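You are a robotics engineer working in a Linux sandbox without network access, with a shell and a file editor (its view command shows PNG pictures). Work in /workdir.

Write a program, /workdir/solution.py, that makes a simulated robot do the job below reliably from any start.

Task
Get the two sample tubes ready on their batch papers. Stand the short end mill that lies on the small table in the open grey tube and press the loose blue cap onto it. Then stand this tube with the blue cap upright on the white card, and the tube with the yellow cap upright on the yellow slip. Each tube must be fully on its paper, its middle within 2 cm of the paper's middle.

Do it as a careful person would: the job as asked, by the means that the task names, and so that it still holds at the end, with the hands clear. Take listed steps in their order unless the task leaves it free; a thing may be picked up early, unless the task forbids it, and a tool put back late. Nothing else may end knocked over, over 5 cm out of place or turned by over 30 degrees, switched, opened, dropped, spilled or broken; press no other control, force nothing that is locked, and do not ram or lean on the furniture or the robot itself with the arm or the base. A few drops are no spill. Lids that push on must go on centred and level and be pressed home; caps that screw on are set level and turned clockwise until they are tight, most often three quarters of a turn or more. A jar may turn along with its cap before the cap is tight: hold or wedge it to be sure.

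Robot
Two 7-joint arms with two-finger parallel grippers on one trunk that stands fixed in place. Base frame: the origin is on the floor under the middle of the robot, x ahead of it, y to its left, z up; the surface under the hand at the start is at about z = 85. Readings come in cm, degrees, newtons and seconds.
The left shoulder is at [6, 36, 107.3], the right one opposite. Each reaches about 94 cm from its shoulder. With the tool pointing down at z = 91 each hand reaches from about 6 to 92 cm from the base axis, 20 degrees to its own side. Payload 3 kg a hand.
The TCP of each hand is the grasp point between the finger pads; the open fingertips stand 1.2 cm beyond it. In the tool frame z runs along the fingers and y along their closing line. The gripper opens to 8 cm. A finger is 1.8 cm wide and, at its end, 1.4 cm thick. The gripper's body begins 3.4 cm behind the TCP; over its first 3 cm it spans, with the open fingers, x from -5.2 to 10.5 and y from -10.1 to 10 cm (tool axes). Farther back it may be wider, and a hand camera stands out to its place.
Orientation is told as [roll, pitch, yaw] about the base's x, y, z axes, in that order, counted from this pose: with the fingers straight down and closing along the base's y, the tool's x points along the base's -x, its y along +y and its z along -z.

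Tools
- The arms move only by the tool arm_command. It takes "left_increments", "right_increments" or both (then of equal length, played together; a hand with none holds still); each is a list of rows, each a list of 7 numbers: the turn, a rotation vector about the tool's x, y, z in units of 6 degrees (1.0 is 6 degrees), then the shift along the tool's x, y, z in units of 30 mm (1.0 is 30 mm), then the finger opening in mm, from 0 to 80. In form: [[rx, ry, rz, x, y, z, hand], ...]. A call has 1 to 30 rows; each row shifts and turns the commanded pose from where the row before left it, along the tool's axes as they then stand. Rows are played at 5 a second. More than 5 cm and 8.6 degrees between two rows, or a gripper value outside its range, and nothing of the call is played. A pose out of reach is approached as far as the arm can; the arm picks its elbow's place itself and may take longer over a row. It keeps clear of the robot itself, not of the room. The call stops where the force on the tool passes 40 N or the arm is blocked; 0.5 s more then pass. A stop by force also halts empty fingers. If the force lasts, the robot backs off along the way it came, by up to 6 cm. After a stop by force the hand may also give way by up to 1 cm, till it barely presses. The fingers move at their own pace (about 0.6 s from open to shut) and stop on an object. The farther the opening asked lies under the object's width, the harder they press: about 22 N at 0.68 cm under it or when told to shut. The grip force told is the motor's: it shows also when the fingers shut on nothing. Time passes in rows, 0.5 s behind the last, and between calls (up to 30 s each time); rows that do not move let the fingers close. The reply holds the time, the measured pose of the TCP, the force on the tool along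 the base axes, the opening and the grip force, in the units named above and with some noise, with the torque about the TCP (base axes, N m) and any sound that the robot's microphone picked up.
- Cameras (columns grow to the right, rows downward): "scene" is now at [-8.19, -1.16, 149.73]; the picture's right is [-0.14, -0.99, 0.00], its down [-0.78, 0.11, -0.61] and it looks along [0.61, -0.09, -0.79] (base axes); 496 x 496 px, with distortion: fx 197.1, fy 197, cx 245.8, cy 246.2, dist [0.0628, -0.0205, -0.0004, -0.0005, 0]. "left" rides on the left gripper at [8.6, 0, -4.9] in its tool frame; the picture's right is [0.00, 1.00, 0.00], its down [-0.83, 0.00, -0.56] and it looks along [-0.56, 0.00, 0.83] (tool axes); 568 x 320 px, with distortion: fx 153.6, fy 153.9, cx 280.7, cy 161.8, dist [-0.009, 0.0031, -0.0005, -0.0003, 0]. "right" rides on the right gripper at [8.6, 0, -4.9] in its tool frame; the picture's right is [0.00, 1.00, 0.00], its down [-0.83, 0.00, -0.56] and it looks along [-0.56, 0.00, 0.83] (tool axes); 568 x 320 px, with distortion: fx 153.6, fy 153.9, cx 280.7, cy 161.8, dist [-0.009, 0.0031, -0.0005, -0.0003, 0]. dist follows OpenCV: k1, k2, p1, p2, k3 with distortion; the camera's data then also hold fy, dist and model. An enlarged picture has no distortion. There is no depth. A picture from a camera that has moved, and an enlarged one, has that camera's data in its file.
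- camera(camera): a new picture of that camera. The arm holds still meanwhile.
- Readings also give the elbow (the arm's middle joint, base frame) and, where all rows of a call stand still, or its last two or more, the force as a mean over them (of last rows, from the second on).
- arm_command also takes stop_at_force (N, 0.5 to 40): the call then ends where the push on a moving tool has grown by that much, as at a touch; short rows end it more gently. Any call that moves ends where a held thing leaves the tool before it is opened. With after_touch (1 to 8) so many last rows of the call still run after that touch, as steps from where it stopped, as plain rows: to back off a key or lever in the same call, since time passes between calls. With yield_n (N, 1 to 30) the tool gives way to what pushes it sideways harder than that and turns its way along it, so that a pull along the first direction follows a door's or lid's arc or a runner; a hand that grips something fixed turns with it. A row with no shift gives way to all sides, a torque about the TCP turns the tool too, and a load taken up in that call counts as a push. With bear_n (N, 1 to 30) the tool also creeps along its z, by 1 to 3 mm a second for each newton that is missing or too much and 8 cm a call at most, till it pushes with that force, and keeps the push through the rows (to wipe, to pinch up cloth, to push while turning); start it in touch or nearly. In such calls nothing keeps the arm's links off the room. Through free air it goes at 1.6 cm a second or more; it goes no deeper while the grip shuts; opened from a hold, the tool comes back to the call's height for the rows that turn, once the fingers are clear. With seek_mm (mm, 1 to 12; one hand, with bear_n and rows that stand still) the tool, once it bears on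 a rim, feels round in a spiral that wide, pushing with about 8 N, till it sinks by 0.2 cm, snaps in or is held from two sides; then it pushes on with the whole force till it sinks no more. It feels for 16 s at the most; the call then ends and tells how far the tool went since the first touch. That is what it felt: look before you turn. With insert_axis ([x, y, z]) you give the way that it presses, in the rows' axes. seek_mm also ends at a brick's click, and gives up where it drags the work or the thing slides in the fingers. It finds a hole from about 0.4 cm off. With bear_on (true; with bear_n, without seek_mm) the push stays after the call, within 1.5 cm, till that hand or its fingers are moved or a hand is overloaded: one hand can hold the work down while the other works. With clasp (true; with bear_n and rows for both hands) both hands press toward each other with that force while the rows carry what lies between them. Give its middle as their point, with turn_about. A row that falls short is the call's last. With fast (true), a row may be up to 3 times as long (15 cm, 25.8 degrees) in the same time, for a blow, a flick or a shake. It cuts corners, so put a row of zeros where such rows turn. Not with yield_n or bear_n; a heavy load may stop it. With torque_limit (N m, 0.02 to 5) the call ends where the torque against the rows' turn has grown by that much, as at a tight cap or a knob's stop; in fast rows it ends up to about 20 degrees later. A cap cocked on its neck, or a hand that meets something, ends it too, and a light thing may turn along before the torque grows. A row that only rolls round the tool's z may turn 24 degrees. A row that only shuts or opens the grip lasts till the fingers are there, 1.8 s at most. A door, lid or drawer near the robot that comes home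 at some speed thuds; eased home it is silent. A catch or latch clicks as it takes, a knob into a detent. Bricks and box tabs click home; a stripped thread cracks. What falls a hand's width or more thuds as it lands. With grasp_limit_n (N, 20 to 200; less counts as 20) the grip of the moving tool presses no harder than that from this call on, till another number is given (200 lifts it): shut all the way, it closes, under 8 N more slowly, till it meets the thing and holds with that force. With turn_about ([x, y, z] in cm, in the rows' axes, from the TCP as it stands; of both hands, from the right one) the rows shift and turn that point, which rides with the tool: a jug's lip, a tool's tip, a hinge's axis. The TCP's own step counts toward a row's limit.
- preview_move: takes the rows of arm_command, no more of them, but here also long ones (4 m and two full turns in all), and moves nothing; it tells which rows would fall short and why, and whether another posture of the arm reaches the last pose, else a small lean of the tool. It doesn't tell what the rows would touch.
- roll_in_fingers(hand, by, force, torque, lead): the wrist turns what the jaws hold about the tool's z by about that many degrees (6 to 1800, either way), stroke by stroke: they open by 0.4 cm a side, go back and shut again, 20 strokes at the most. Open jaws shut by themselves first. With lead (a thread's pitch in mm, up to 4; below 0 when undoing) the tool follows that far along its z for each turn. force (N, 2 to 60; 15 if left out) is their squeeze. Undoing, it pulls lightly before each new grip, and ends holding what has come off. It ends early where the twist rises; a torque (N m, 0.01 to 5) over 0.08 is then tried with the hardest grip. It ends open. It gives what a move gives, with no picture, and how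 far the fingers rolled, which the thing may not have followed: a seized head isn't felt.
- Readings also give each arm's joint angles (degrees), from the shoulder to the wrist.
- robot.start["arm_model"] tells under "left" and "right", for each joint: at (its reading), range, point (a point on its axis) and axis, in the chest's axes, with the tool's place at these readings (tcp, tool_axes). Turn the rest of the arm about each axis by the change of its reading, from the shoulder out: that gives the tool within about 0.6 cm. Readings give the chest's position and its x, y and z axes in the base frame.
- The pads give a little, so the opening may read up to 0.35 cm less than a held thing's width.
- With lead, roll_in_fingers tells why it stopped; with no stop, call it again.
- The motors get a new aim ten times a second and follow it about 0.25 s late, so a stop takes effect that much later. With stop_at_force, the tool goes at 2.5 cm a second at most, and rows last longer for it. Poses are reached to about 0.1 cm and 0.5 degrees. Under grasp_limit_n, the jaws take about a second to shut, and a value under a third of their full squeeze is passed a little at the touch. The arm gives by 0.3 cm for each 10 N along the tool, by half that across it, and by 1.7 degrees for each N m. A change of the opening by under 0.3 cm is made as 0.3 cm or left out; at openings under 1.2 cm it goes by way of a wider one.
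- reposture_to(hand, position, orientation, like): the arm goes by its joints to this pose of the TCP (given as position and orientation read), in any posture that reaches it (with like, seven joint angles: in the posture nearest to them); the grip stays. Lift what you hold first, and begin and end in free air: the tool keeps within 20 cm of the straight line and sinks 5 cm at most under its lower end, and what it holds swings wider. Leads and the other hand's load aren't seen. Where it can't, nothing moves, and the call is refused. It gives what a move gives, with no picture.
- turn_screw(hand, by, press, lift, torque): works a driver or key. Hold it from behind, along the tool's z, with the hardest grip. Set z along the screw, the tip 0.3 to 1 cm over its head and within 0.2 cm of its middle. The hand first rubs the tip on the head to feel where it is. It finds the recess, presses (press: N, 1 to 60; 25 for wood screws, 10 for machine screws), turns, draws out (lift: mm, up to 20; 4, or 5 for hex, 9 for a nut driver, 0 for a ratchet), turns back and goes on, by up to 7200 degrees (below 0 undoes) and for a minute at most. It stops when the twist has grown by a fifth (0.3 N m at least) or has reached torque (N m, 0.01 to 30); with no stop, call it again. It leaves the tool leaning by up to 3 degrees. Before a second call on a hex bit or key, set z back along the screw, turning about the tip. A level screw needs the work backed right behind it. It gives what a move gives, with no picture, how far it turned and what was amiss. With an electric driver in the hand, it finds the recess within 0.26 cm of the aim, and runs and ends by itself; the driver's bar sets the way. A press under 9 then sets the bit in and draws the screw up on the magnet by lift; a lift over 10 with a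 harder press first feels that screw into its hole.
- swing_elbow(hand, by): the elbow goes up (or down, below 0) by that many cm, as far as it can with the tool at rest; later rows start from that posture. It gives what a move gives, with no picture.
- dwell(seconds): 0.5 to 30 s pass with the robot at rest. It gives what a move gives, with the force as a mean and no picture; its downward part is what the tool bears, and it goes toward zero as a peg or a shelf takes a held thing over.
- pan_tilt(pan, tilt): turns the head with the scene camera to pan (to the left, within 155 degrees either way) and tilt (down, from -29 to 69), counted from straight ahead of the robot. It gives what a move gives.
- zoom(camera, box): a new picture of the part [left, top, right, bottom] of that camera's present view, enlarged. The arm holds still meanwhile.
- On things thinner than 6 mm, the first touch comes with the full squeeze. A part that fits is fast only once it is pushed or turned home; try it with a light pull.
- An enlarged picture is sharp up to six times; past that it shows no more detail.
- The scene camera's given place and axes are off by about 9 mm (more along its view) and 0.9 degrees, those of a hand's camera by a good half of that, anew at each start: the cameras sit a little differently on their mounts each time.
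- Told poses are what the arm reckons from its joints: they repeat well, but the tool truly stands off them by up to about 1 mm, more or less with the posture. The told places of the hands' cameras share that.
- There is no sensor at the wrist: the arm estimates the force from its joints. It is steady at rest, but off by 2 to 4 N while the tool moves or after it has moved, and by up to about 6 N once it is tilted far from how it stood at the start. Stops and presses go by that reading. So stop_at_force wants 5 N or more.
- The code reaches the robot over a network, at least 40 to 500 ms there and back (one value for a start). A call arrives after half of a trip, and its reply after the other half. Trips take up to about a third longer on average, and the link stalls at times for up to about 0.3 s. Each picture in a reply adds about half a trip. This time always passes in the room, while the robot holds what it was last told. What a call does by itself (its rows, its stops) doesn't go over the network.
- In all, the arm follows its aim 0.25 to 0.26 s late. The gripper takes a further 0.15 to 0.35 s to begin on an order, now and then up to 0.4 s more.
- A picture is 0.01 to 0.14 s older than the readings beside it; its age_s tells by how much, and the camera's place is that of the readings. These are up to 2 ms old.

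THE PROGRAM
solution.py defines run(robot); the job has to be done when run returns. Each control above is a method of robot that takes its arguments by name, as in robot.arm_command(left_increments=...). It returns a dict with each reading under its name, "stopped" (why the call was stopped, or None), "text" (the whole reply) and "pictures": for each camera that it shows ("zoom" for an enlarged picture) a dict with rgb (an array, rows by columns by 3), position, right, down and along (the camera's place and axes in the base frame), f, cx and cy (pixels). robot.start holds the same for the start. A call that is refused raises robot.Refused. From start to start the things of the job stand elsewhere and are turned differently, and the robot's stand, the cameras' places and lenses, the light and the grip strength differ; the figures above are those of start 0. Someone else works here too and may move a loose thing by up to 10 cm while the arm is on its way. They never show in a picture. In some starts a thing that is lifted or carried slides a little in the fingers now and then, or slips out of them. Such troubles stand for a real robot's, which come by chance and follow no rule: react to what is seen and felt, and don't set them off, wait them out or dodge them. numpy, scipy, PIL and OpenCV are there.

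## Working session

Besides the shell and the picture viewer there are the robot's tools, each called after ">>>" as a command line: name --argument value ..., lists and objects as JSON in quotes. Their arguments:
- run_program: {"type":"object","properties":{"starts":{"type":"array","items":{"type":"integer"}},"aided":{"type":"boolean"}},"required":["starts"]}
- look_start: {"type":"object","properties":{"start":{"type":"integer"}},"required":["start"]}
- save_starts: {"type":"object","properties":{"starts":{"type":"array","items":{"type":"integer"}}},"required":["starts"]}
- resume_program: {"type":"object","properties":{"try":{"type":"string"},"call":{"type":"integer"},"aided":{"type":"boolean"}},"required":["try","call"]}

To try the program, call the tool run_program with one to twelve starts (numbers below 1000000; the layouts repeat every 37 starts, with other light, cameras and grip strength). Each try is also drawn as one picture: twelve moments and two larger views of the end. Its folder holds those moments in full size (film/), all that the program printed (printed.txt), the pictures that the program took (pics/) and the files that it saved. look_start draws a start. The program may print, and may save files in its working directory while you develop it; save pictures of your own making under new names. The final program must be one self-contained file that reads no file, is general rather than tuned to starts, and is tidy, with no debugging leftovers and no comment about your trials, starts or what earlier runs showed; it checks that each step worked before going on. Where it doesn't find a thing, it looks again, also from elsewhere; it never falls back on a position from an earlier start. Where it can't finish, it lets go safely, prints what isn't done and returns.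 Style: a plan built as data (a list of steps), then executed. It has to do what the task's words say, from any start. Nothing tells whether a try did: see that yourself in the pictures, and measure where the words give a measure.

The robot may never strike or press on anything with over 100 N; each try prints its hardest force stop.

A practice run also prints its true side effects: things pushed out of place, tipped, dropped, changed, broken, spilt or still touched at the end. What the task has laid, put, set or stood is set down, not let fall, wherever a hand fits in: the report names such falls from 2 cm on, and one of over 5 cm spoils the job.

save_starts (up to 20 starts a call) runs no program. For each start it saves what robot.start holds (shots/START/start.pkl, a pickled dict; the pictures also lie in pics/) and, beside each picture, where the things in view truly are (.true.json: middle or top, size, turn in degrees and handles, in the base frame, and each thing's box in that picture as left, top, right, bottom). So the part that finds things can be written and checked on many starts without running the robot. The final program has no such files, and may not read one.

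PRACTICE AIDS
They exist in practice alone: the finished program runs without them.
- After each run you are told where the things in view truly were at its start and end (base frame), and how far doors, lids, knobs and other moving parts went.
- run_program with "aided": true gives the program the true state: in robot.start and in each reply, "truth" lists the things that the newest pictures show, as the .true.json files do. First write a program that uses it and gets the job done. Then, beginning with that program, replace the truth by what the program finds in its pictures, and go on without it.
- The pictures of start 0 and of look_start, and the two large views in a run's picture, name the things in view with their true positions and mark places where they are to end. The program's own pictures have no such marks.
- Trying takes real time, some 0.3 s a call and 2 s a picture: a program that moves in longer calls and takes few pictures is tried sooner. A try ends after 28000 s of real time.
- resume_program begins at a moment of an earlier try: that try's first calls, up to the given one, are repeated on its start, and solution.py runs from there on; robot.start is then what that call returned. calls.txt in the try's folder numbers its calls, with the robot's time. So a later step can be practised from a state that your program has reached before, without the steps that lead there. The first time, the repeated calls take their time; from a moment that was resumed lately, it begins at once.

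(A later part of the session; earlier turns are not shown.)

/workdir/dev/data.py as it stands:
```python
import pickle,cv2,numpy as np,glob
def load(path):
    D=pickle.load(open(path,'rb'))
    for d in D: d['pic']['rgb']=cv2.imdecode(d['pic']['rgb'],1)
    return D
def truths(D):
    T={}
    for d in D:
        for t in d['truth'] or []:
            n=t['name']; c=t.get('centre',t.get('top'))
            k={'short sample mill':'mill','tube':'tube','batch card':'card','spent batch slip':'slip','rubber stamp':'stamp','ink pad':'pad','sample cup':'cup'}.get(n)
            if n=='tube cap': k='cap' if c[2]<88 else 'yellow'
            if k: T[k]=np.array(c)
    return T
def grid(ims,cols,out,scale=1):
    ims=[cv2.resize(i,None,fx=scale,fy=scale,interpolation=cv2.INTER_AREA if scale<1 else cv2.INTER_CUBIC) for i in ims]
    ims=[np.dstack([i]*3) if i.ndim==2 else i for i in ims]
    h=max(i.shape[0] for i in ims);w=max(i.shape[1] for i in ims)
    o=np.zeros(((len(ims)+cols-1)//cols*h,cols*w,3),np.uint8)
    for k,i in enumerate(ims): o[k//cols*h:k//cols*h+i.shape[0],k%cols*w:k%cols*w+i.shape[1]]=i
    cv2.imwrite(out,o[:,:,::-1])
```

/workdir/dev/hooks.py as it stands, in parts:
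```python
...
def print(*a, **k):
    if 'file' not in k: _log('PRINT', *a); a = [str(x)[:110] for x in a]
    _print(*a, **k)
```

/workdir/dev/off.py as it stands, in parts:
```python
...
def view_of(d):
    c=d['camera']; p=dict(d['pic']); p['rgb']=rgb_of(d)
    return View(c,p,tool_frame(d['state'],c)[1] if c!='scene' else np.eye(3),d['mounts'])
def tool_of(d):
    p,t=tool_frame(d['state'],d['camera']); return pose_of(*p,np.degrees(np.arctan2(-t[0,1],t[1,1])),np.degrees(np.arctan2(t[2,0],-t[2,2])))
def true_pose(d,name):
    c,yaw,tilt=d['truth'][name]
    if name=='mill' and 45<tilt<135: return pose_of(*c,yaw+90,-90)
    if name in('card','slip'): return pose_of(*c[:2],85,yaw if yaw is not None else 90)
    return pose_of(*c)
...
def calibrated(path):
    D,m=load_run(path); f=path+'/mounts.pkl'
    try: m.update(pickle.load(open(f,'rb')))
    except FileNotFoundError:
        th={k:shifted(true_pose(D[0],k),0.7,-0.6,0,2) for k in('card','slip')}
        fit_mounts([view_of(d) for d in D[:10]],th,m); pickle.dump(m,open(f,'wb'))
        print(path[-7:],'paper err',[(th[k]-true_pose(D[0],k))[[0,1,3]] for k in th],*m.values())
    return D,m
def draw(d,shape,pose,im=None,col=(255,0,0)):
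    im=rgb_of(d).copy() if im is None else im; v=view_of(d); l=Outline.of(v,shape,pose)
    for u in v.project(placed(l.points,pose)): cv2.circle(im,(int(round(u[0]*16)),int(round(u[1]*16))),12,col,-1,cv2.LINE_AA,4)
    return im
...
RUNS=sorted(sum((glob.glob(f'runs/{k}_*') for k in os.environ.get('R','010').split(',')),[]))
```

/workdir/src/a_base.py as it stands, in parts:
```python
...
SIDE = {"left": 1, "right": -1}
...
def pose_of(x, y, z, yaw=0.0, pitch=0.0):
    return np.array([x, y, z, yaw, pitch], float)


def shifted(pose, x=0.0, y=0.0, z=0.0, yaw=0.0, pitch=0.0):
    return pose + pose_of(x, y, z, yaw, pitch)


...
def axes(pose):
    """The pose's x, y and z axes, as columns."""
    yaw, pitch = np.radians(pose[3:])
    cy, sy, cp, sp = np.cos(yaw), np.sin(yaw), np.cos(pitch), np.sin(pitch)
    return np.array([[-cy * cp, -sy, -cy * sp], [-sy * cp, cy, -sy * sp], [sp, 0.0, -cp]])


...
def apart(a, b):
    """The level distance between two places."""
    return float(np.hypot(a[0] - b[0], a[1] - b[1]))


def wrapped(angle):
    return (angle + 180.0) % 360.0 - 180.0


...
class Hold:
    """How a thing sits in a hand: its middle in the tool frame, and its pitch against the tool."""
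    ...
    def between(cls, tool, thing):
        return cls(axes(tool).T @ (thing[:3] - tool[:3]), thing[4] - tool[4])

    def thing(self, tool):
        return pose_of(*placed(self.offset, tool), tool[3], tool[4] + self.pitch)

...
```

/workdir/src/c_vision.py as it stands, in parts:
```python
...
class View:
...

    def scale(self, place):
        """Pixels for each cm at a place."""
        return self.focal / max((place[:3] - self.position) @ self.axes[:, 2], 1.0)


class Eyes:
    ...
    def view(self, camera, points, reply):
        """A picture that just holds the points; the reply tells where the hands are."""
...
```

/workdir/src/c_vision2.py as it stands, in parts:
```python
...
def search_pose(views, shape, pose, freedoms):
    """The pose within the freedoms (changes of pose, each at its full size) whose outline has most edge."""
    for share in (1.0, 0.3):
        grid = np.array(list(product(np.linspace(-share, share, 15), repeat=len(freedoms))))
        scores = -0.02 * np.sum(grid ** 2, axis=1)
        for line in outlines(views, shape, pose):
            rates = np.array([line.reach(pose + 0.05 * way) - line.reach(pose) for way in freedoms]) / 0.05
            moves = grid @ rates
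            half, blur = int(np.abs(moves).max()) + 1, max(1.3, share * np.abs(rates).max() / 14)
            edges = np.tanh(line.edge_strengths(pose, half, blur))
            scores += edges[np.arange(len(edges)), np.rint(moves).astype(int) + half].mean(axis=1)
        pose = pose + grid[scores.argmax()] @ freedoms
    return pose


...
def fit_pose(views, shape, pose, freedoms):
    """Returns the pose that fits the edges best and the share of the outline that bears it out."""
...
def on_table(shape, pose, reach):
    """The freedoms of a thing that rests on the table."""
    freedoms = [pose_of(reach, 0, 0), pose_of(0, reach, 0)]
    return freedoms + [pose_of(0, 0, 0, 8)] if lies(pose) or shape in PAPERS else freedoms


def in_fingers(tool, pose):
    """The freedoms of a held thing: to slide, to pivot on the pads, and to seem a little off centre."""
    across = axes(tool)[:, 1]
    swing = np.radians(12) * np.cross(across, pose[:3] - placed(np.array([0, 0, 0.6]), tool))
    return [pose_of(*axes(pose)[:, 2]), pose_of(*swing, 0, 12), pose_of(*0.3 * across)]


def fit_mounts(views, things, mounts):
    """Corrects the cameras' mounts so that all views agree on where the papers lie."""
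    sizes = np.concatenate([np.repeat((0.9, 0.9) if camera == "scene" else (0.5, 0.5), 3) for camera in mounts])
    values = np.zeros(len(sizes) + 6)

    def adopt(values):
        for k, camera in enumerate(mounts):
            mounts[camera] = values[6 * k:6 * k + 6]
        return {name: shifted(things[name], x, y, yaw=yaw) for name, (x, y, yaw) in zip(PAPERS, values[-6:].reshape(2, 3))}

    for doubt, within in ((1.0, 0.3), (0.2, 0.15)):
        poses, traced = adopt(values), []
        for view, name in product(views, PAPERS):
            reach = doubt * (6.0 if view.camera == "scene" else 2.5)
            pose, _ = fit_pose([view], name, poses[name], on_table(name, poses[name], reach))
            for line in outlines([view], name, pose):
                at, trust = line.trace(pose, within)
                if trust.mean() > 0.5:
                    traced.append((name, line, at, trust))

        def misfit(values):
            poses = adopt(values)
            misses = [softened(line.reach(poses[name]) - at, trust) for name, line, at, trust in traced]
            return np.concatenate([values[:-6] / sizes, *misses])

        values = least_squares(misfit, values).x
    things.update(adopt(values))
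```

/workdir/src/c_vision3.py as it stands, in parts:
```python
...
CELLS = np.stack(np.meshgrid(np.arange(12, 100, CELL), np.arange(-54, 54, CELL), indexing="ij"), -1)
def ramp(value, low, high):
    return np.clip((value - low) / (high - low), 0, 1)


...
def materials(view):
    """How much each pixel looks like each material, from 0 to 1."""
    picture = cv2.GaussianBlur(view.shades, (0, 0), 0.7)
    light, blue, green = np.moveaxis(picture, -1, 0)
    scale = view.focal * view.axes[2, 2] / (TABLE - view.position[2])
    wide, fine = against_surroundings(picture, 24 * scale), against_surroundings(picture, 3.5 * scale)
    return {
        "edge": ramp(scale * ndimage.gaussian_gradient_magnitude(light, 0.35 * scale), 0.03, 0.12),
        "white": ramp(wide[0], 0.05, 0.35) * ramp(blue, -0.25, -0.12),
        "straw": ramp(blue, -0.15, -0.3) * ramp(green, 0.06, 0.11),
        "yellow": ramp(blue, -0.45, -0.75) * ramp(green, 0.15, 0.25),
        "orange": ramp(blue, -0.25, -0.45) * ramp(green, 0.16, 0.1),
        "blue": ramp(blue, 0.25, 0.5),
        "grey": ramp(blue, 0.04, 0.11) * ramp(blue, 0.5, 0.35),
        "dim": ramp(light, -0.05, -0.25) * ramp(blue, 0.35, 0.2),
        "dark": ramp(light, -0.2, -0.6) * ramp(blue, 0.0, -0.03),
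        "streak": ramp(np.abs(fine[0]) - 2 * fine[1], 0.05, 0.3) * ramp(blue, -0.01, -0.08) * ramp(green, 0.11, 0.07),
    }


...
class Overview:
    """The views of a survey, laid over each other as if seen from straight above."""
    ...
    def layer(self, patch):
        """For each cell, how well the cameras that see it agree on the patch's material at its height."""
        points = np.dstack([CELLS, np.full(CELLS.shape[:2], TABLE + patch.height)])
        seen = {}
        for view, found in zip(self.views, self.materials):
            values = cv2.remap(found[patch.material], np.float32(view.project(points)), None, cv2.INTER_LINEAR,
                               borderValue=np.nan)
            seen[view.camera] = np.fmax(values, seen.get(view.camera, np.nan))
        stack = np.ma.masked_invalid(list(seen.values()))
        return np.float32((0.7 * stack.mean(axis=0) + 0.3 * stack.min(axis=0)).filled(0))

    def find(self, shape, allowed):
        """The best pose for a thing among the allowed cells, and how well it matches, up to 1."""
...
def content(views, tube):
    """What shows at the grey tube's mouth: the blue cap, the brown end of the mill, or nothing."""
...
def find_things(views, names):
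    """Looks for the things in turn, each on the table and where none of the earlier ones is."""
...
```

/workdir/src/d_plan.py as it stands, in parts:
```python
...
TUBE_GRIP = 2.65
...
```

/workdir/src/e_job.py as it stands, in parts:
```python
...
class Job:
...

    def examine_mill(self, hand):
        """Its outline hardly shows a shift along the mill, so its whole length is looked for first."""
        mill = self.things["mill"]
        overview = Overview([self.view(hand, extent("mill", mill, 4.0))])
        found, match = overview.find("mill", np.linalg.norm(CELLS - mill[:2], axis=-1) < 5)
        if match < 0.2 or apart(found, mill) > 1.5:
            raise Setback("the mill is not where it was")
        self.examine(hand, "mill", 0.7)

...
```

View /workdir/dev/m.png

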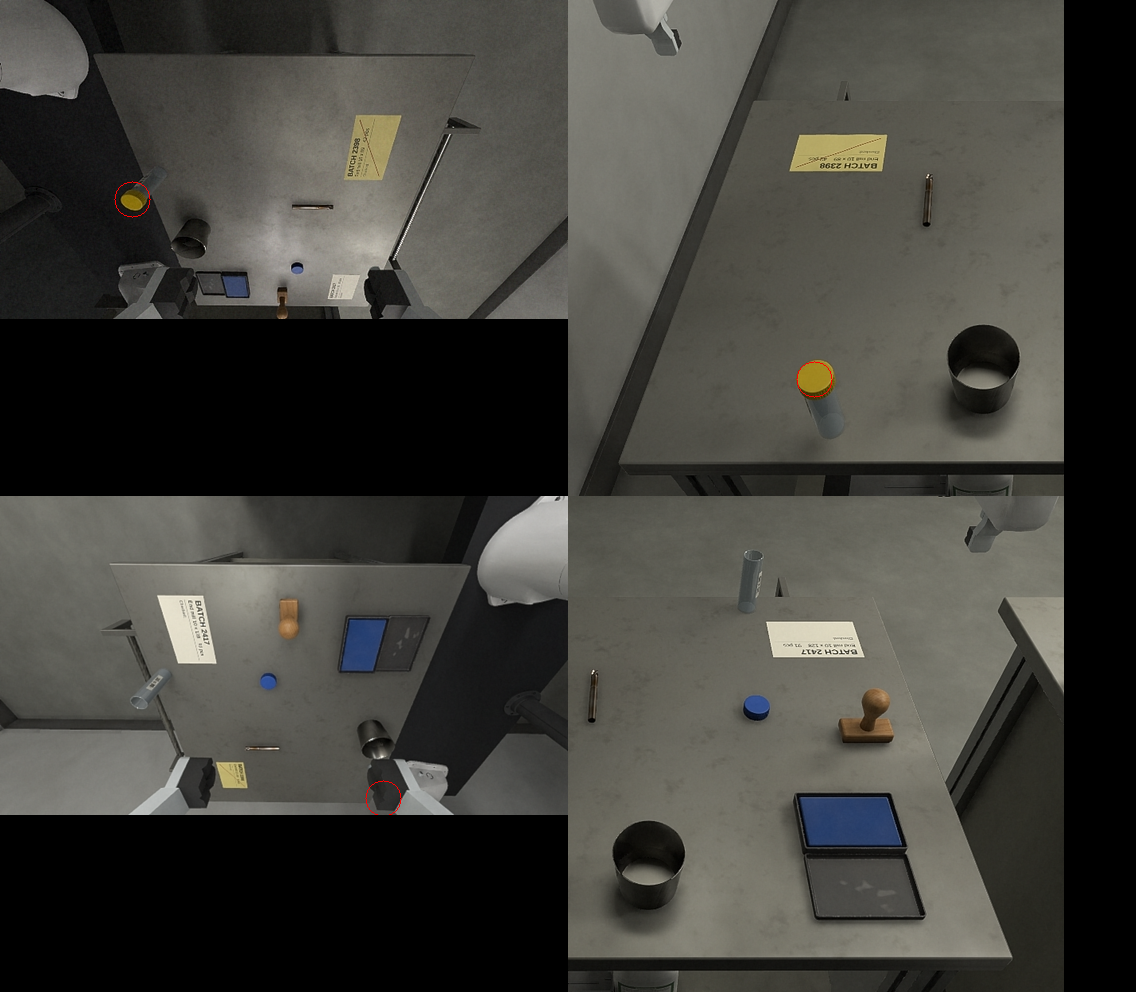

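```bash
cd /workdir && python3 - <<'E'
import re
p='src/c_vision3.py'; s=open(p).read()
s=s.replace('''"white": ramp(wide[0], 0.05, 0.35) * ramp(blue, -0.25, -0.12),''','''"white": ramp(wide[0], 0.05, 0.35) * ramp(light, 0.3, 0.6) * ramp(blue, -0.25, -0.12),''')
s=s.replace('''                               borderValue=np.nan)
            seen[view.camera]''','''                               borderValue=np.nan)
            values[view.behind_fingers(points)] = np.nan
            seen[view.camera]''')
open(p,'w').write(s)
p='src/c_vision.py'; s=open(p).read()
s=s.replace('''    def scale(self, place):''','''    def behind_fingers(self, points):
        local = (points - self.position) @ self.carrier
        return (self.camera in SIDE) & (local[..., 0] < -1.15 * local[..., 2])

    def scale(self, place):''')
open(p,'w').write(s)
E
cat > dev/t10.py <<'E'
exec(open('dev/off.py').read())
def surveys(D):
    S=[d for d in D if d['name'].endswith('survey/table_views')]
    return [S[i:i+4] for i in range(0,len(S),4)]
res={}; t0=time.time(); find=Overview.find; rival={}
def spy(self,shape,allowed):
    p,s=find(self,shape,allowed); last[shape]=s
    if shape in ('card','slip'): rival.setdefault(shape,[]).append((find(self,shape,allowed&(np.linalg.norm(CELLS-p[:2],axis=-1)>10))[1],s))
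    return p,s
Overview.find=spy
for r in RUNS[int(sys.argv[1])::2]:
    D,m=calibrated(r)
    for S in surveys(D)[:9]:
        last={}; V=[view_of(d) for d in S]; d=S[-1]
        if any(20<d['truth'][k][2]<160 for k in('tube','yellow')): continue
        capped=apart(d['truth']['cap'][0],d['truth']['tube'][0])<0.5; filled=apart(d['truth']['mill'][0],d['truth']['tube'][0])<1
        th=find_things(V,('card','slip','pad','stamp','cup','yellow','tube','cap','mill'))
        c=content(V,th['tube'])
        if c!=('cap' if capped else 'mill' if filled else None): print(r,d['n'],'content',c)
        for k,s in last.items():
            if k=='table': res.setdefault((k,True),[]).append((s,0)); continue
            present={'cap':not capped,'mill':not filled}.get(k,True); e=apart(th[k],d['truth'][k][0]) if k in th else 99
            if present and e>1: print(r,d['n'],k,th.get(k),round(s,2),d['truth'][k])
            res.setdefault((k,present),[]).append((s,e))
for k,a in sorted(res.items()):
    a=np.array(a); print(k,len(a),'score',np.percentile(a[:,0],[0,10,50,100]),*(('err',np.percentile(a[:,1],[50,100])) if k[1] else ''))
for k,a in rival.items(): a=np.array(a); print(k,'rival max',a[:,0].max(),'ratio',(a[:,0]/a[:,1]).max())
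print(time.time()-t0)
E
(R=012,011 python3 dev/t10.py 0 > /tmp/a0 2>&1 &  R=012,011 python3 dev/t10.py 1 > /tmp/a1 2>&1; wait); grep -hv "paper err" /tmp/a0 /tmp/a1
```

```text
runs/012_start13 152 cup [ 31.5  -10.25  88.     0.     0.  ] 0.78 (array([ 30., -10.,  88.]), 90.0, 0)
runs/012_start13 274 cup [ 31.5  -10.25  88.     0.     0.  ] 0.78 (array([ 30., -10.,  88.]), 90.0, 0)
runs/012_start2 119 cup [31.75  0.25 88.    0.    0.  ] 0.77 (array([30.,  0., 88.]), 90.0, 0)
('cap', False) 21 score [0.   0.17 0.23 0.26]
('cap', True) 32 score [0.86 0.94 0.95 0.96] err [0.  0.5]
('card', True) 53 score [0.58 0.61 0.88 0.91] err [0.   0.25]
('cup', True) 53 score [0.63 0.69 0.73 0.81] err [0.25 1.77]
('mill', False) 28 score [0.22 0.22 0.25 0.27]
('mill', True) 25 score [0.54 0.67 0.79 0.91] err [0.25 0.36]
('pad', True) 53 score [0.78 0.79 0.8  0.81] err [0.   0.25]
('slip', True) 53 score [0.76 0.95 0.96 0.97] err [0.25 0.35]
('stamp', True) 53 score [0.53 0.55 0.63 0.64] err [0.   0.25]
('table', True) 53 score [0.32 0.42 0.47 0.53] err [0. 0.]
('tube', True) 53 score [0.47 0.51 0.58 0.69] err [0.2  0.98]
('yellow', True) 53 score [0.42 0.53 0.6  0.68] err [0.15 0.4 ]
card rival max 0.14988063 ratio 0.19146799
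slip rival max 0.13203323 ratio 0.13773303
126.43492269515991
runs/012_start19 112 cup [ 36.5  -10.25  88.     0.     0.  ] 0.82 (array([ 35., -10.,  88.]), 90.0, 0)
runs/012_start19 170 cup [ 36.25 -10.    88.     0.     0.  ] 0.82 (array([ 35., -10.,  88.]), 90.0, 0)
runs/012_start8 160 cup [31.75  0.   88.    0.    0.  ] 0.72 (array([30.,  0., 88.]), 90.0, 0)
('cap', False) 19 score [0.01 0.17 0.23 0.28]
('cap', True) 31 score [0.77 0.91 0.95 0.96] err [0.   0.25]
('card', True) 50 score [0.61 0.62 0.85 0.89] err [0.   0.25]
('cup', True) 50 score [0.53 0.64 0.72 0.82] err [0.25 1.75]
('mill', False) 25 score [0.21 0.23 0.24 0.29]
('mill', True) 25 score [0.37 0.64 0.8  0.9 ] err [0.25 0.35]
('pad', True) 50 score [0.75 0.77 0.8  0.87] err [0.25 0.25]
('slip', True) 50 score [0.76 0.9  0.95 0.97] err [0.25 0.35]
('stamp', True) 50 score [0.53 0.54 0.63 0.68] err [0.   0.75]
('table', True) 50 score [0.32 0.45 0.51 0.62] err [0. 0.]
('tube', True) 50 score [0.41 0.52 0.62 0.69] err [0.14 0.42]
('yellow', True) 50 score [0.41 0.49 0.58 0.67] err [0.21 0.46]
card rival max 0.17154266 ratio 0.21860488
slip rival max 0.09794053 ratio 0.10747222
119.01678013801575
```

```bash
cd /workdir && for s in 2 8 13; do echo "== $s"; grep -E "fill" runs/012_start$s/log.txt | grep -vE "examine|SWING|choose" | awk '/w 0\.[0-9]|w 1\.[0-9]|w -0/' | dev/sq 190 | cut -d' ' -f1-3,5- | head -14; done; cat runs/012_start13/printed.txt | head -20
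```

```text
== 2
[95 125.1] fill/take:mill [60.41 7.19 86.26] [0. -0. -179.] F [2.6, -1.0, -0.6] w 0.88 39.0 e26 mill[56.4 7.1 85.5]t90
[96 126.7] fill/take:mill [60.44 7.27 88.79] [0. 0. -179.] F [2.0, 1.2, -2.4] w 0.88 39.0 e27 mill[56.5 7.2 88.]t90
[98 129.8] fill [57.64 4.96 97.93] [0. 0. -124.] F [2.8, -0.2, -0.2] w 0.88 39.2 e28 mill[55.4 1.7 97.1]t90
[99 132.8] fill [53.31 1.55 97.91] [0. 0. -40.] F [3.6, 1.1, 0.6] w 0.88 39.0 e27 mill[56.3 -1. 97.1]t90
[100 135.8] fill [49. -2.01 97.96] [-0. 0. 43.] F [3.2, 1.9, 0.1] w 0.88 39.2 e26 mill[51.9 0.7 97.2]t90
[101 137.4] fill [48.58 -2.24 104.53] [-0. 0. 50.] F [2.7, 0.2, -1.5] w 0.88 38.9 e28 mill[51.1 0.8 103.7]t90
[103 140.6] fill [48.57 -2.28 104.54] [-3. 83. 56.] F [0.5, -1.0, -2.0] w 0.88 39.2 e28 mill[48.4 -2.5 100.5]t7
[104 141.6] fill [48.59 -2.24 104.48] [121. 90. -179.] F [0.8, -2.3, -1.4] w 0.88 39.1 e28 mill[48.2 -2.9 100.5]t0
[106 142.7] fill [48.49 -2.37 104.54] [-3. 85. 57.] F [0.4, -2.6, -1.0] w 0.88 39.1 e28 mill[48.3 -2.7 100.5]t5
[107 144.5] fill [48.44 -2.39 102.83] [2. 85. 62.] F [-0.1, -3.3, 0.6] w 0.88 38.9 e27 ["row 6: touch] mill[48.3 -2.6 98.8]t7
[159 218.6] fill/take:mill [52.66 -0.03 86.26] [0. 0. -7.] F [1.2, 0.2, 0.4] w 0.88 39.4 e24 
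[160 220.2] fill/take:mill [52.64 0.02 88.8] [0. 0. -7.] F [3.1, -1.6, 0.0] w 0.88 38.9 e24 mill[56.7 -0.5 88.]t90
[162 221.5] fill [52.6 -0.04 95.85] [-0. -0. -7.] F [1.7, 0.4, -2.5] w 0.0 26.4 e26 ['row 4: the held thing left the tool] mill[56.8 -0.3 85.5]t90
[185 251.4] fill/take:mill [52.83 -0.1 86.35] [0. -0. -1.] F [0.8, 0.1, 0.4] w 0.88 39.1 e24 
== 8
[67 85.0] fill/take:mill [60.32 7.12 86.19] [-0. -0. -180.] F [-0.6, -0.2, -0.3] w 0.91 21.8 e24 
[68 86.5] fill/take:mill [60.26 7.14 88.68] [-0. 0. -180.] F [-0.7, -1.0, -1.5] w 0.91 22.2 e24 mill[56.4 7.1 88.]t90
[70 88.3] fill [59.85 6.83 97.98] [-0. 0. -167.] F [-0.6, -0.6, -0.2] w 0.0 17.1 e27 ['heard: thud', 'row 6: the held thing left the tool] mill[53.5 6.4 85.6]t89
[120 156.4] fill/take:mill [57.3 6.72 86.25] [0. 0. -177.] F [-0.2, -1.3, -0.4] w 0.9 22.3 e24 
[121 157.9] fill/take:mill [57.3 6.77 88.73] [0. 0. -177.] F [0.0, -0.4, -1.4] w 0.0 17.3 e25 ['row 5: the held thing left the tool] mill[53.5 5.9 85.5]t90
[147 194.1] fill/take:mill [57.16 5.96 86.22] [0. -0. -180.] F [0.8, -0.6, 0.8] w 0.9 21.8 e24 
[148 195.7] fill/take:mill [57.25 5.95 88.71] [0. -0. -180.] F [0.0, -1.5, -1.6] w 0.9 21.8 e24 mill[53.6 5.9 88.]t90
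[150 198.8] fill [54.31 1.7 97.91] [-0. 0. -124.] F [0.1, -1.1, -1.3] w 0.9 21.8 e26 mill[52.3 -1.4 97.2]t90
[151 200.1] fill [52.79 -0.55 97.93] [0. 0. -93.] F [0.3, -0.9, 0.5] w 0.0 17.1 e25 ['heard: thud', 'row 5: the held thing left the tool] mill[51.8 -5.3 86.1]t82
[206 271.1] fill/take:mill [52.44 -1.29 86.26] [0. 0. -102.] F [0.5, -0.5, -0.2] w 0.9 22.4 e21 mill[51.7 -5.3 85.5]t90
[207 272.7] fill/take:mill [52.47 -1.26 88.69] [0. 0. -103.] F [-1.1, -1.8, -1.2] w 0.9 22.1 e22 mill[51.7 -5.3 87.9]t90
[209 275.8] fill [55.19 1.58 97.83] [0. 0. -47.] F [-0.3, -1.2, -1.1] w 0.9 21.4 e25 mill[58. -1.4 97.1]t90
[210 278.8] fill [59.33 5.7 97.87] [-0. 0. 36.] F [-0.8, -0.8, -1.1] w 0.9 21.9 e24 mill[62.7 8.1 97.1]t90
[211 280.5] fill [60.04 6.5 104.43] [-0. 0. 50.] F [-0.7, -0.1, -1.9] w 0.9 21.7 e25 mill[62.7 9.6 103.6]t90
== 13
[97 176.7] fill/take:mill [60.2 -2.93 86.31] [-0. 0. -179.] F [-0.3, 1.5, 0.2] w 0.9 35.2 e20 
[98 178.7] fill/take:mill [60.18 -2.92 88.79] [-0. 0. -179.] F [0.5, -0.6, -0.6] w 0.9 35.1 e20 mill[56.4 -3. 88.]t90
[100 181.1] fill [60.22 -2.93 95.78] [0. -0. -179.] F [0.2, -0.8, -0.4] w 0.0 27.1 e22 ['row 4: the held thing left the tool] mill[55.6 -3.1 85.5]t90
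[125 228.3] fill/take:mill [59.31 -3.09 86.23] [-0. -0. -180.] F [-0.2, -0.1, -0.1] w 0.9 34.5 e20 
[126 230.4] fill/take:mill [59.4 -3.08 88.75] [-0. -0. -180.] F [-0.6, -0.7, -1.3] w 0.9 35.6 e20 mill[55.7 -3.1 88.]t90
[128 234.6] fill [56.73 -5.15 97.86] [-0. 0. -124.] F [-1.7, -0.8, -0.3] w 0.9 35.1 e21 mill[54.7 -8.3 97.1]t89
[129 238.1] fill [52.78 -8.05 97.91] [0. 0. -41.] F [0.4, 1.5, -2.0] w 0.9 34.8 e19 mill[55.7 -10.5 97.1]t89
[130 241.8] fill [48.83 -11.03 97.83] [0. 0. 43.] F [0.2, 1.7, -2.2] w 0.9 35.1 e17 mill[51.6 -8.5 97.1]t89
[131 243.8] fill [48.5 -11.33 104.53] [0. -0. 50.] F [-1.9, 0.9, 0.1] w 0.9 35.0 e19 mill[51. -8.5 103.8]t90
[133 248.0] fill [48.47 -11.31 104.53] [1. 83. 60.] F [-2.6, 3.1, -0.1] w 0.9 35.1 e22 mill[48.2 -11.8 100.7]t3
[134 249.4] fill [48.47 -11.27 104.47] [-90. 90. -30.] F [-2.2, 2.4, -1.1] w 0.9 35.0 e21 mill[48.1 -12.2 100.8]t4
[136 251.7] fill [48.23 -11.32 104.46] [-180. 85. -119.] F [-3.6, 1.4, -1.0] w 0.9 35.2 e21 mill[47.7 -12.5 100.8]t8
[137 254.0] fill [48.19 -11.5 102.43] [-178. 85. -118.] F [-2.4, 1.9, 0.7] w 0.9 35.2 e21 ["row 7: touch] mill[47.5 -12.8 98.8]t11
[167 321.9] fill/take:mill [59.43 -2.98 86.31] [0. 0. -179.] F [0.2, 1.8, -0.1] w 0.9 35.0 e20 
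setback: stopped in row 4 (left hand): the held thing left the tool; the commanded pose is now the measured on
setback: the mill did not go into the tube
setback: stopped in row 9 (left hand): the held thing left the tool; the commanded pose is now the measured on
setback: the mill did not go into the tube
setback: stopped in row 9 (left hand): the held thing left the tool; the commanded pose is now the measured on
setback: stopped in row 6 (left hand): the held thing left the tool; the commanded pose is now the measured on
all steps done
```

```bash
cd /workdir && for s in 0 10 18; do echo "== $s"; grep -nE "(tube|yellow)\[[^]]*\]t(1[0-9]|2[0-9]|[5-9])( |$)" runs/012_start$s/log.txt | head -1 | cut -d: -f1 > /tmp/ln; n=$(cat /tmp/ln); sed -n "$((n-4)),$((n+9))p" runs/012_start$s/log.txt | sed 's/mill\[[^]]*\]t[0-9]*//; s/cap\[[^]]*\]t[0-9]*//; s#deliver/carry##; s/ F \[[^,]*,[^,]*,/ F/' | dev/sq 150 | cut -d' ' -f1,3-; done
```

```text
== 0
[182 /take:tube r [67.98 -24.04 93.37] [0. -35. 150.] F 1.2] w 4.97 0.1 e-33 
[183 FIT examine:tube sup 0.77 moved [-0.15 0.11 0. 0. 0.] err [-0.24 0.13 0.] tilt 0
[184 /take:tube r [67.77 -23.83 92.32] [0. -35. 150.] F 1.6] w 4.97 0.0 e-32 
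[185 /take:tube r [67.78 -23.87 92.3] [0. -35. 150.] F 1.4] w 2.73 22.6 e-32 
[186 /take:tube r [67.81 -23.85 94.84] [0. -35. 150.] F -1.9] w 2.73 21.8 e-33 tube[66.5 -23.1 92.3]t28 
[187 FIT check_hold:tube sup 0.44 moved [0.5 -0.14 -0.41 0. 13.58] err [1.78 -0.88 -0.5] tilt 28
[188 :tube r [46.69 -14. 95.16] [0. -48. 150.] F -0.5] w 2.7 21.9 e-32 tube[44.9 -12.9 93.1]t42 
[189 :tube r [30.95 -24.54 95.16] [0. -48. 150.] F 0.3] w 2.7 21.3 e-36 tube[29.2 -23.5 93.1]t42 
[190 :tube r [28.74 -31.28 95.13] [0. -48. 150.] F 0.4] w 2.7 22.6 e-37 tube[27. -30.2 93.]t42 
[191 FIT check_hold:tube sup 0.55 moved [-0.06 -0.12 0. 0. 0.17] err [1.47 -1.08 -0.93] tilt 42
[192 FIT examine:card sup 0.39 moved [0.16 -0.05 0. -0.83 0.] err [-39.24 -7.31 0.] tilt 0
[193 :tube r [28.95 -31.37 93.75] [0. -49. 150.] F 0.0] w 2.7 21.7 e-37 tube[27.2 -30.4 91.7]t42 
[194 :tube r [29. -31.39 91.71] [0. -49. 150.] F 0.0] w 2.7 21.8 e-37 tube[27.2 -30.3 89.6]t42 
[194 PRINT setback: the tube did not meet the table
== 10
[330 /take:tube r [72.98 -23.79 93.41] [0. 20. 45.] F 0.7] w 4.99 0.0 e-31 
[331 FIT examine:tube sup 0.94 moved [-0.02 -0.01 0. 0. 0.] err [-0.03 0.04 0.] tilt 0
[332 /take:tube r [73.02 -23.89 92.38] [0. 20. 45.] F 0.4] w 4.99 0.1 e-31 
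[333 /take:tube r [73.02 -23.88 92.37] [0. 20. 45.] F 0.4] w 2.75 29.8 e-31 
[334 /take:tube r [72.97 -23.85 94.86] [0. 20. 45.] F -2.0] w 2.72 30.1 e-31 tube[72.1 -24.8 92.]t19 
[335 FIT check_hold:tube sup 0.62 moved [-0.45 -0.37 -0.71 0. 15.91] err [0.42 0.58 -0.49] tilt 19
[336 :tube r [52.77 -20.45 95.6] [-0. 5. 45.] F -0.8] w 2.72 29.7 e-33 tube[52.4 -20.8 92.6]t4 
[337 :tube r [33.48 -31.35 95.65] [-0. 4. 45.] F -1.5] w 2.72 29.9 e-37 tube[33.1 -31.7 92.6]t4 
[338 FIT check_hold:tube sup 0.58 moved [0.03 -0.05 -0.03 0. 0.29] err [0.65 0.53 -0.37] tilt 4
[339 FIT examine:card sup 0.61 moved [-0.31 0.14 0. 0.01 0.] err [-39.59 -7.07 0.] tilt 0
[340 :tube r [33.18 -31.26 94.15] [0. 4. 45.] F -0.8] w 2.72 30.1 e-37 tube[32.8 -31.6 91.1]t3 
[341 :tube r [33.16 -31.29 92.81] [0. 4. 45.] F -0.2] w 2.72 30.0 e-30 ["row 8: touch] tube[32.8 -31.6 89.8]t3 
[342 /let_go r [33.16 -31.29 92.8] [0. 4. 45.] F -0.1] w 5.02 0.2 e-30 tube[33.5 -32.5 89.7]t2 
[343 /withdraw r [33.12 -31.27 98.92] [-0. 4. 45.] F -0.6] w 5.02 0.1 e-30 ['heard: thud'] tube[29.1 -30.1 86.4]t90 
== 18
[203 /take:tube r [28.86 -31.44 93.34] [0. -35. 150.] F 3.0] w 5.01 0.1 e-37 
[204 FIT examine:tube sup 0.83 moved [-0.09 0.02 0. 0. 0.] err [-0.09 0.09 0.] tilt 0
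[205 /take:tube r [28.75 -31.42 92.32] [0. -35. 150.] F 3.2] w 5.01 0.0 e-37 
[206 /take:tube r [28.76 -31.42 92.33] [0. -35. 150.] F 3.2] w 2.73 31.2 e-37 
[207 /take:tube r [28.68 -31.44 94.83] [0. -35. 150.] F -0.6] w 2.73 31.7 e-37 tube[27.9 -31. 92.2]t16 
[208 FIT check_hold:tube sup 0.82 moved [-0.32 0.21 -0.26 0. -10.34] err [0.42 -0.21 -0.25] tilt 16
[209 :tube r [48.1 -18.04 95.04] [0. -25. 150.] F 1.7] w 2.73 31.0 e-33 tube[47.7 -17.8 92.3]t5 
[210 :tube r [68.01 -23.92 95.07] [-0. -25. 150.] F -0.4] w 2.73 30.5 e-33 tube[67.7 -23.7 92.3]t5 
[211 FIT check_hold:tube sup 0.55 moved [-0.19 0.18 0.12 0. -6.16] err [0.3 -0.08 -0.02] tilt 5
[212 FIT examine:card sup 0.95 moved [0. -0.01 0. 0.09 0.] err [0.02 0.04 0.] tilt 0
[213 :tube r [67.91 -23.94 93.49] [0. -18. 150.] F 0.3] w 2.73 30.8 e-33 tube[67.8 -23.9 90.7]t1 
[214 :tube r [67.96 -23.94 92.58] [0. -18. 150.] F 2.5] w 2.73 30.3 e-33 ["row 7: touch] tube[67.9 -23.9 89.8]t1 
[215 /let_go r [67.96 -23.94 92.58] [0. -18. 150.] F 2.7] w 5.01 0.1 e-33 tube[67.6 -24.2 89.7]t0 
[216 /withdraw r [67.94 -23.94 98.91] [0. -18. 150.] F 0.4] w 5.01 0.0 e-33 
```

```bash
cd /workdir && cat > dev/t17.py <<'E'
exec(open('dev/off.py').read())
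ims=[]
for s,n,sg in ((0,187,-1),(10,335,1),(18,208,-1),(18,211,-1),(10,338,1),(12,None,1)):
    D,m=calibrated(f'runs/012_start{s}')
    d=[d for d in D if (d['n']==n if n else d['name'].endswith('check_hold:tube'))][0]
    tool=tool_of(d); tp=true_pose(d,'tube'); tp[3]=tool[3]; tp[4]=sg*d['truth']['tube'][2]
    ims.append(draw(d,'capped',tp))
montage(ims,3,'dev/m.png',0.8)
E
python3 dev/t17.py
```

```text
(no output)
```

View /workdir/dev/m.png

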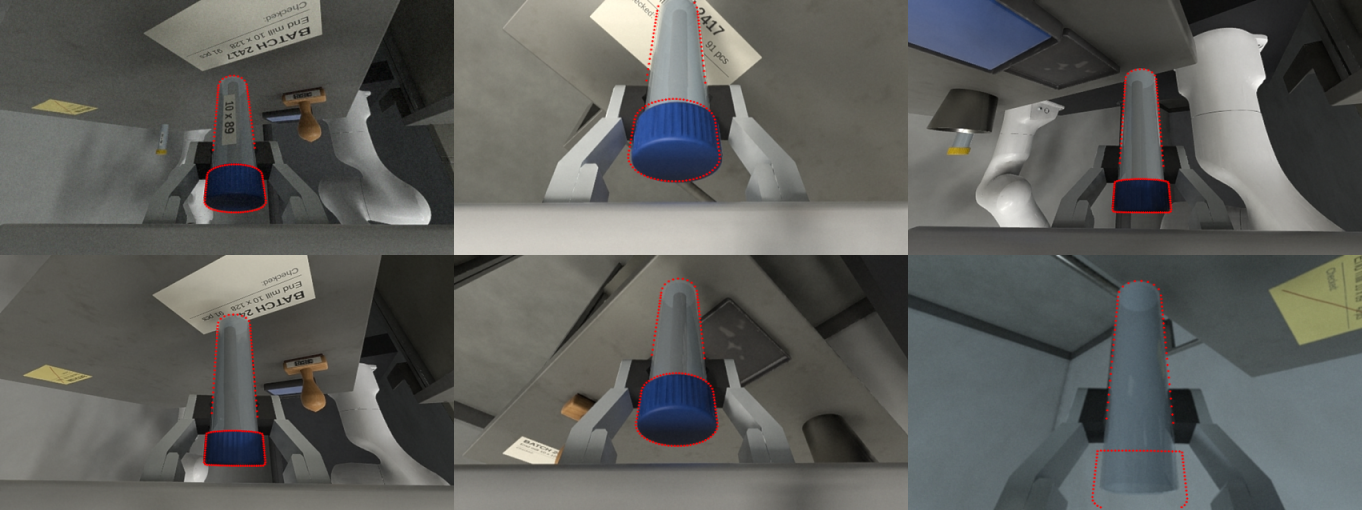

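```bash
cd /workdir && python3 - <<'E'
p='src/c_vision2.py'; s=open(p).read()
s=s.replace('''        grid = np.array(list(product(np.linspace(-share, share, 15), repeat=len(freedoms))))
''','''        grid = np.array(list(product(np.linspace(-share, share, 15 if len(freedoms) < 4 else 11), repeat=len(freedoms))))
''')
a=s.index('def in_fingers'); b=s.index('def fit_mounts')
s=s[:a]+'''def pivoted(pose, tool, angle):
    """The pose of a held thing after it has turned on the pads."""
    return Hold.between(tool, pose).thing(shifted(tool, pitch=angle))


def in_fingers(tool, pose):
    """The freedoms of a held thing: to slide along and across, to seem a little off centre, and to pivot."""
    slides = [pose_of(*size * axis) for size, axis in zip((0.6, 0.25, 0.8), axes(pose).T)]
    return [*slides, 10 * (pivoted(pose, tool, 1) - pose)]


'''+s[b:]
open(p,'w').write(s)
p='src/c_vision.py'; s=open(p).read()
s=s.replace('''(local[..., 0] < -1.15 * local[..., 2])''','''(local[..., 0] < -1.15 * local[..., 2]) & (np.abs(local[..., 1]) > 0.55 * local[..., 2])''')
open(p,'w').write(s)
E
cat > dev/t18.py <<'E'
exec(open('dev/off.py').read())
from collections import defaultdict
R=defaultdict(list); t0=time.time(); N=0
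for r in RUNS[int(sys.argv[1])::2]:
    D,m=calibrated(r)
    for d in D:
        if not d['name'].endswith(('take/check_hold:tube','take/check_hold:yellow','take/check_hold:cap')): continue
        name=d['name'].split(':')[-1]; shape='capped' if name=='tube' and np.linalg.norm(d['truth']['cap'][0]-d['truth']['tube'][0])<4.8 else name
        tool=tool_of(d); v=view_of(d); N+=1
        nom=pose_of(*tool[:2],tool[2]-(TUBE_GRIP if name!='cap' else 0.57),tool[3],0)
        tp=true_pose(d,name); tp[3]=tool[3]; tp[4]=np.sign(tool[4])*d['truth'][name][2]
        fits=[fit_pose([v],shape,q,in_fingers(tool,q)) for q in (pivoted(nom,tool,a) for a in sorted({0,round(tool[4]/2),round(tool[4])},key=abs))]
        p,s=max(fits,key=lambda f:f[1]); e=np.r_[axes(tp).T@(p-tp)[:3],p[4]-tp[4]]
        R[shape+(' lean' if abs(tool[4])>9 else '')].append(np.r_[e,s])
        if abs(tp[4])>4 or abs(e[3])>4 or s<0.45: print(r[5:],d['n'],shape,round(tool[4]),'true',tp[4],'err',e,[(round(f[0][4]),round(float(f[1]),2)) for f in fits])
for k in sorted(R):
    a=np.array(R[k]); print(f'{k:12s}',len(a),'mean',a.mean(0)[:4],'sd',a.std(0)[:4],'supp',np.percentile(a[:,4],[0,50]))
print((time.time()-t0)/N)
E
(R=010,012,011 python3 dev/t18.py 0 > /tmp/a0 2>&1 &  R=010,012,011 python3 dev/t18.py 1 > /tmp/a1 2>&1; wait); grep -hv "paper err" /tmp/a0 /tmp/a1
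```

```text
012_start0 187 capped -35 true -28.0 err [-0.07 -0.02  0.07  0.03] [(8, 0.53), (-28, 0.92), (-28, 0.92)]
012_start18 208 capped -35 true -16.0 err [-0.04 -0.03  0.04  1.42] [(-15, 1.0), (-15, 1.0), (-16, 0.97)]
cap          12 mean [-0.08  0.02  0.08  0.36] sd [0.08 0.07 0.03 0.33] supp [0.8  0.86]
capped       11 mean [-0.01  0.01  0.02  0.36] sd [0.05 0.09 0.04 0.23] supp [0.89 0.95]
capped lean  37 mean [-0.09  0.02  0.01 -0.07] sd [0.11 0.06 0.06 0.9 ] supp [0.75 0.88]
tube         11 mean [-0.02  0.03  0.04 -0.1 ] sd [0.09 0.1  0.04 0.76] supp [0.76 0.86]
tube lean    2 mean [ 0.   -0.01  0.06  0.07] sd [0.02 0.07 0.02 0.04] supp [0.78 0.87]
yellow       9 mean [ 0.05 -0.04  0.03  0.25] sd [0.09 0.13 0.04 0.21] supp [0.83 0.86]
yellow lean  2 mean [-0.04 -0.09 -0.04  0.24] sd [0.01 0.05 0.01 0.08] supp [0.87 0.89]
0.22147267205374582
012_start10 335 capped 20 true 19.0 err [-0.17  0.09  0.03  0.53] [(19, 0.67), (20, 0.74), (20, 0.74)]
012_start8 176 tube 0 true -0.0 err [-0.24 -0.07 -2.41  4.81] [(5, 0.57)]
cap          13 mean [-0.08 -0.01  0.07  0.34] sd [0.09 0.06 0.06 0.47] supp [0.8  0.86]
capped       10 mean [-0.03 -0.    0.01  0.42] sd [0.1  0.06 0.06 0.44] supp [0.84 0.99]
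capped lean  28 mean [-0.12  0.   -0.03  0.22] sd [0.09 0.07 0.1  1.03] supp [0.74 0.83]
tube         8 mean [-0.04  0.   -0.29  0.5 ] sd [0.13 0.04 0.81 1.7 ] supp [0.57 0.87]
tube lean    3 mean [-0.1  -0.02  0.03 -0.21] sd [0.05 0.02 0.02 0.04] supp [0.84 0.88]
yellow       13 mean [ 0.   -0.03 -0.02  0.28] sd [0.09 0.08 0.05 0.22] supp [0.77 0.88]
0.22712913195292156
```

```bash
cd /workdir && grep -E "^\[(17[2-9]|18[0-6]) " runs/012_start8/log.txt | sed 's/ F \[[^,]*,[^,]*,/ F/' | dev/sq 150 | cut -d' ' -f1,3-
```

```text
[172 FIT examine:tube sup 0.82 moved [0.04 0.07 0. 0. 0.] err [0.01 0.09 0.] tilt 0
[173 fill/carry/take:tube r [45.02 -12.06 92.38] [-0. 0. 60.] F 0.3] w 4.99 0.1 e-32 
[174 fill/carry/take:tube r [45.01 -12.06 92.38] [-0. 0. 60.] F 0.4] w 2.7 22.1 e-32 
[175 fill/carry/take:tube r [45.01 -11.96 94.82] [-0. -0. 60.] F -0.1] w 2.69 22.2 e-33 tube[45. -12. 89.9]t0
[176 FIT check_hold:tube sup 0.57 moved [0.04 -0.06 0.16 0. 0.87] err [0.08 0.02 2.43] tilt 0
[177 fill/carry:tube r [53.61 4.71 94.95] [0. -0. 60.] F 0.1] w 2.69 21.8 e-26 tube[53.6 4.6 90.]t0
[178 fill/carry:tube r [59.99 5.96 94.94] [0. -0. 60.] F 0.7] w 2.69 22.1 e-24 tube[60. 5.9 90.]t0
[179 FIT check_hold:tube sup 0.68 moved [-0.01 -0.05 -1.08 0. 1.39] err [0.01 0.05 1.21] tilt 0
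[180 fill/carry:tube r [60.01 6. 94.67] [0. -0. 60.] F 4.6] w 2.69 21.7 e-24 tube[60.1 5.9 89.7]t0
[181 fill/carry:tube r [60.06 6.05 94.65] [0. -0. 60.] F 1.3] w 2.69 22.5 e-24 ["row 3: touch] 
[182 fill/carry/let_go r [59.94 5.95 94.66] [0. -0. 60.] F 0.4] w 4.99 0.1 e-24 tube[60. 5.8 89.7]t0
[183 fill/carry/withdraw r [59.99 5.94 98.88] [0. -0. 60.] F 0.2] w 4.99 0.1 e-24 
[184 SWING left [-7.51, 41.42, 136.5] [39.99, 34.97, 120.0] 
[185 survey/table_views l [45.37 31.15 118.48] [-0. 0. -48.] F -0.6] w 8.0 0.0 e43 
[185 survey/table_views r [53.07 -17.88 111.64] [0. 0. 81.] F 0.8] w 7.98 0.1 e-34 
[186 SWING left [-1.2, 42.79, 138.4] [45.39, 31.2, 118.45] 
```

```bash
cd /workdir && cat > dev/t19.py <<'E'
exec(open('dev/off.py').read())
rng=np.random.default_rng(0); A=[]
for r in RUNS:
    D,m=calibrated(r)
    for k,d in enumerate(D):
        if not d['name'].endswith('examine_mill'): continue
        tool=tool_of(d); c,yaw,tilt=d['truth']['mill']; tp=pose_of(*c,tool[3]+wrapped(2*(yaw+90-tool[3]))/2,-90); v=view_of(d)
        f,s=Overview([v]).find('mill',np.linalg.norm(CELLS-tp[:2],axis=-1)<5)
        e1=axes(tp).T@(f-tp)[:3]
        if not D[k+1]['name'].endswith('examine:mill'): print(r,d['n'],'skipped',e1,s); continue
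        v2=view_of(D[k+1]); f[3]=tp[3]+rng.uniform(-2,2)
        p,s2=fit_pose([v2],'mill',f,on_table('mill',f,0.7)); e2=axes(tp).T@(p-tp)[:3]
        q,s3=fit_pose([v],'mill',f,on_table('mill',f,0.4)); e3=axes(tp).T@(q-tp)[:3]
        A.append([e1[1],e1[2],s,e2[1],e2[2],p[3]-tp[3],s2,e3[1],e3[2],q[3]-tp[3],s3])
A=np.array(A); print(len(A)); print('      tmpl y,ax,score | fit y,ax,yaw,sup | samepic y,ax,yaw,sup'); print(A.mean(0)); print(A.std(0)); print(A.min(0)); print(A.max(0))
E
R=011,012 python3 dev/t19.py
```

```text
31
      tmpl y,ax,score | fit y,ax,yaw,sup | samepic y,ax,yaw,sup
[-0.08  0.09  0.84 -0.01  0.02  0.31  0.72 -0.02  0.02  0.41  0.81]
[0.13 0.16 0.05 0.09 0.12 0.29 0.07 0.1  0.12 0.57 0.09]
[-0.27 -0.46  0.67 -0.22 -0.24 -0.1   0.59 -0.32 -0.26 -0.6   0.61]
[0.3  0.35 0.91 0.16 0.21 1.05 0.86 0.15 0.22 2.41 1.  ]
```

```bash
cd /workdir && cat > dev/sup.py <<'E'
import sys,glob,re,numpy as np
from collections import defaultdict
R=defaultdict(list)
for k in sys.argv[1:]:
  for r in sorted(glob.glob(f'runs/{k}_*')):
    for w,s,e in re.findall(r'FIT (\S+) sup ([\d.]+) moved \[[^]]*\] err \[([^]]*)\]',open(r+'/log.txt').read()):
        e=np.array(e.split(),float); R[w].append((float(s),np.hypot(*e[:2]),abs(e[2])))
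np.set_printoptions(precision=2,suppress=True,linewidth=200)
for w,a in sorted(R.items()):
    a=np.array(a); g=a[:,1]<0.5
    print(f'{w:20s}',g.sum(),'sup',np.percentile(a[g,0],[0,5,50]) if g.any() else '','err',np.percentile(a[g,1],[50,95]) if g.any() else '','z',a[g,2].max().round(2) if g.any() else '','| wrong',a[~g][:6,:2].round(2).tolist())
E
python3 dev/sup.py 011 012
```

```text
check_hold:cap       26 sup [0.74 0.78 0.85] err [0.08 0.18] z 0.14 | wrong []
check_hold:mill      39 sup [0.33 0.5  0.75] err [0.16 0.32] z 1.32 | wrong [[0.45, 0.59], [0.41, 1.43], [0.51, 1.1], [0.6, 0.82], [0.74, 1.22], [0.55, 1.17]]
check_hold:tube      182 sup [0.41 0.57 0.84] err [0.09 0.23] z 2.8 | wrong [[0.44, 1.99], [0.55, 1.82], [0.62, 0.72], [0.58, 0.84]]
check_hold:yellow    24 sup [0.75 0.75 0.84] err [0.11 0.27] z 0.08 | wrong []
examine:cap          39 sup [0.57 0.73 1.  ] err [0.07 0.17] z 0.0 | wrong []
examine:card         42 sup [0.79 0.8  0.86] err [0.09 0.12] z 0.0 | wrong [[0.39, 39.92], [0.55, 40.2], [0.5, 40.17], [0.54, 40.19], [0.61, 40.22], [0.55, 40.22]]
examine:mill         54 sup [0.54 0.55 0.68] err [0.15 0.3 ] z 0.0 | wrong [[0.7, 0.73], [0.61, 0.85], [0.02, 8.37], [0.83, 0.89], [0.82, 0.85], [0.72, 0.73]]
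examine:slip         9 sup [0.83 0.85 0.89] err [0.13 0.26] z 0.0 | wrong []
examine:tube         228 sup [0.46 0.62 0.89] err [0.09 0.29] z 0.0 | wrong [[0.82, 0.68], [0.8, 0.68], [0.82, 0.64]]
examine:yellow       24 sup [0.79 0.83 0.93] err [0.09 0.25] z 0.0 | wrong []
```

```bash
cd /workdir && cat > dev/t20.py <<'E'
exec(open('dev/off.py').read())
D,m=calibrated('runs/012_start19'); ims=[]
for d in D:
    if d['name'].endswith('fill/examine:tube') and len(ims)<2:
        tp=true_pose(d,'tube'); v=view_of(d)
        for reach in (1.2,0.7,0.5,0.3):
            p,s=fit_pose([v],'tube',tp,on_table('tube',tp,reach)); print(d['n'],reach,(p-tp)[:2],round(s,2))
        p,s=fit_pose([v],'tube',tp,on_table('tube',tp,1.2))
        ims.append(draw(d,'tube',p,draw(d,'tube',tp,col=(0,255,0)))[:,140:430])
montage(ims,2,'dev/m.png',1.6)
E
python3 dev/t20.py
```

```text
49 1.2 [-0.09  0.01] 0.9
49 0.7 [-0.09  0.01] 0.9
49 0.5 [-0.09  0.01] 0.91
49 0.3 [-0.09  0.01] 0.9
92 1.2 [-0.09  0.02] 0.9
92 0.7 [-0.09  0.02] 0.9
92 0.5 [-0.09  0.02] 0.9
92 0.3 [-0.09  0.02] 0.9
```

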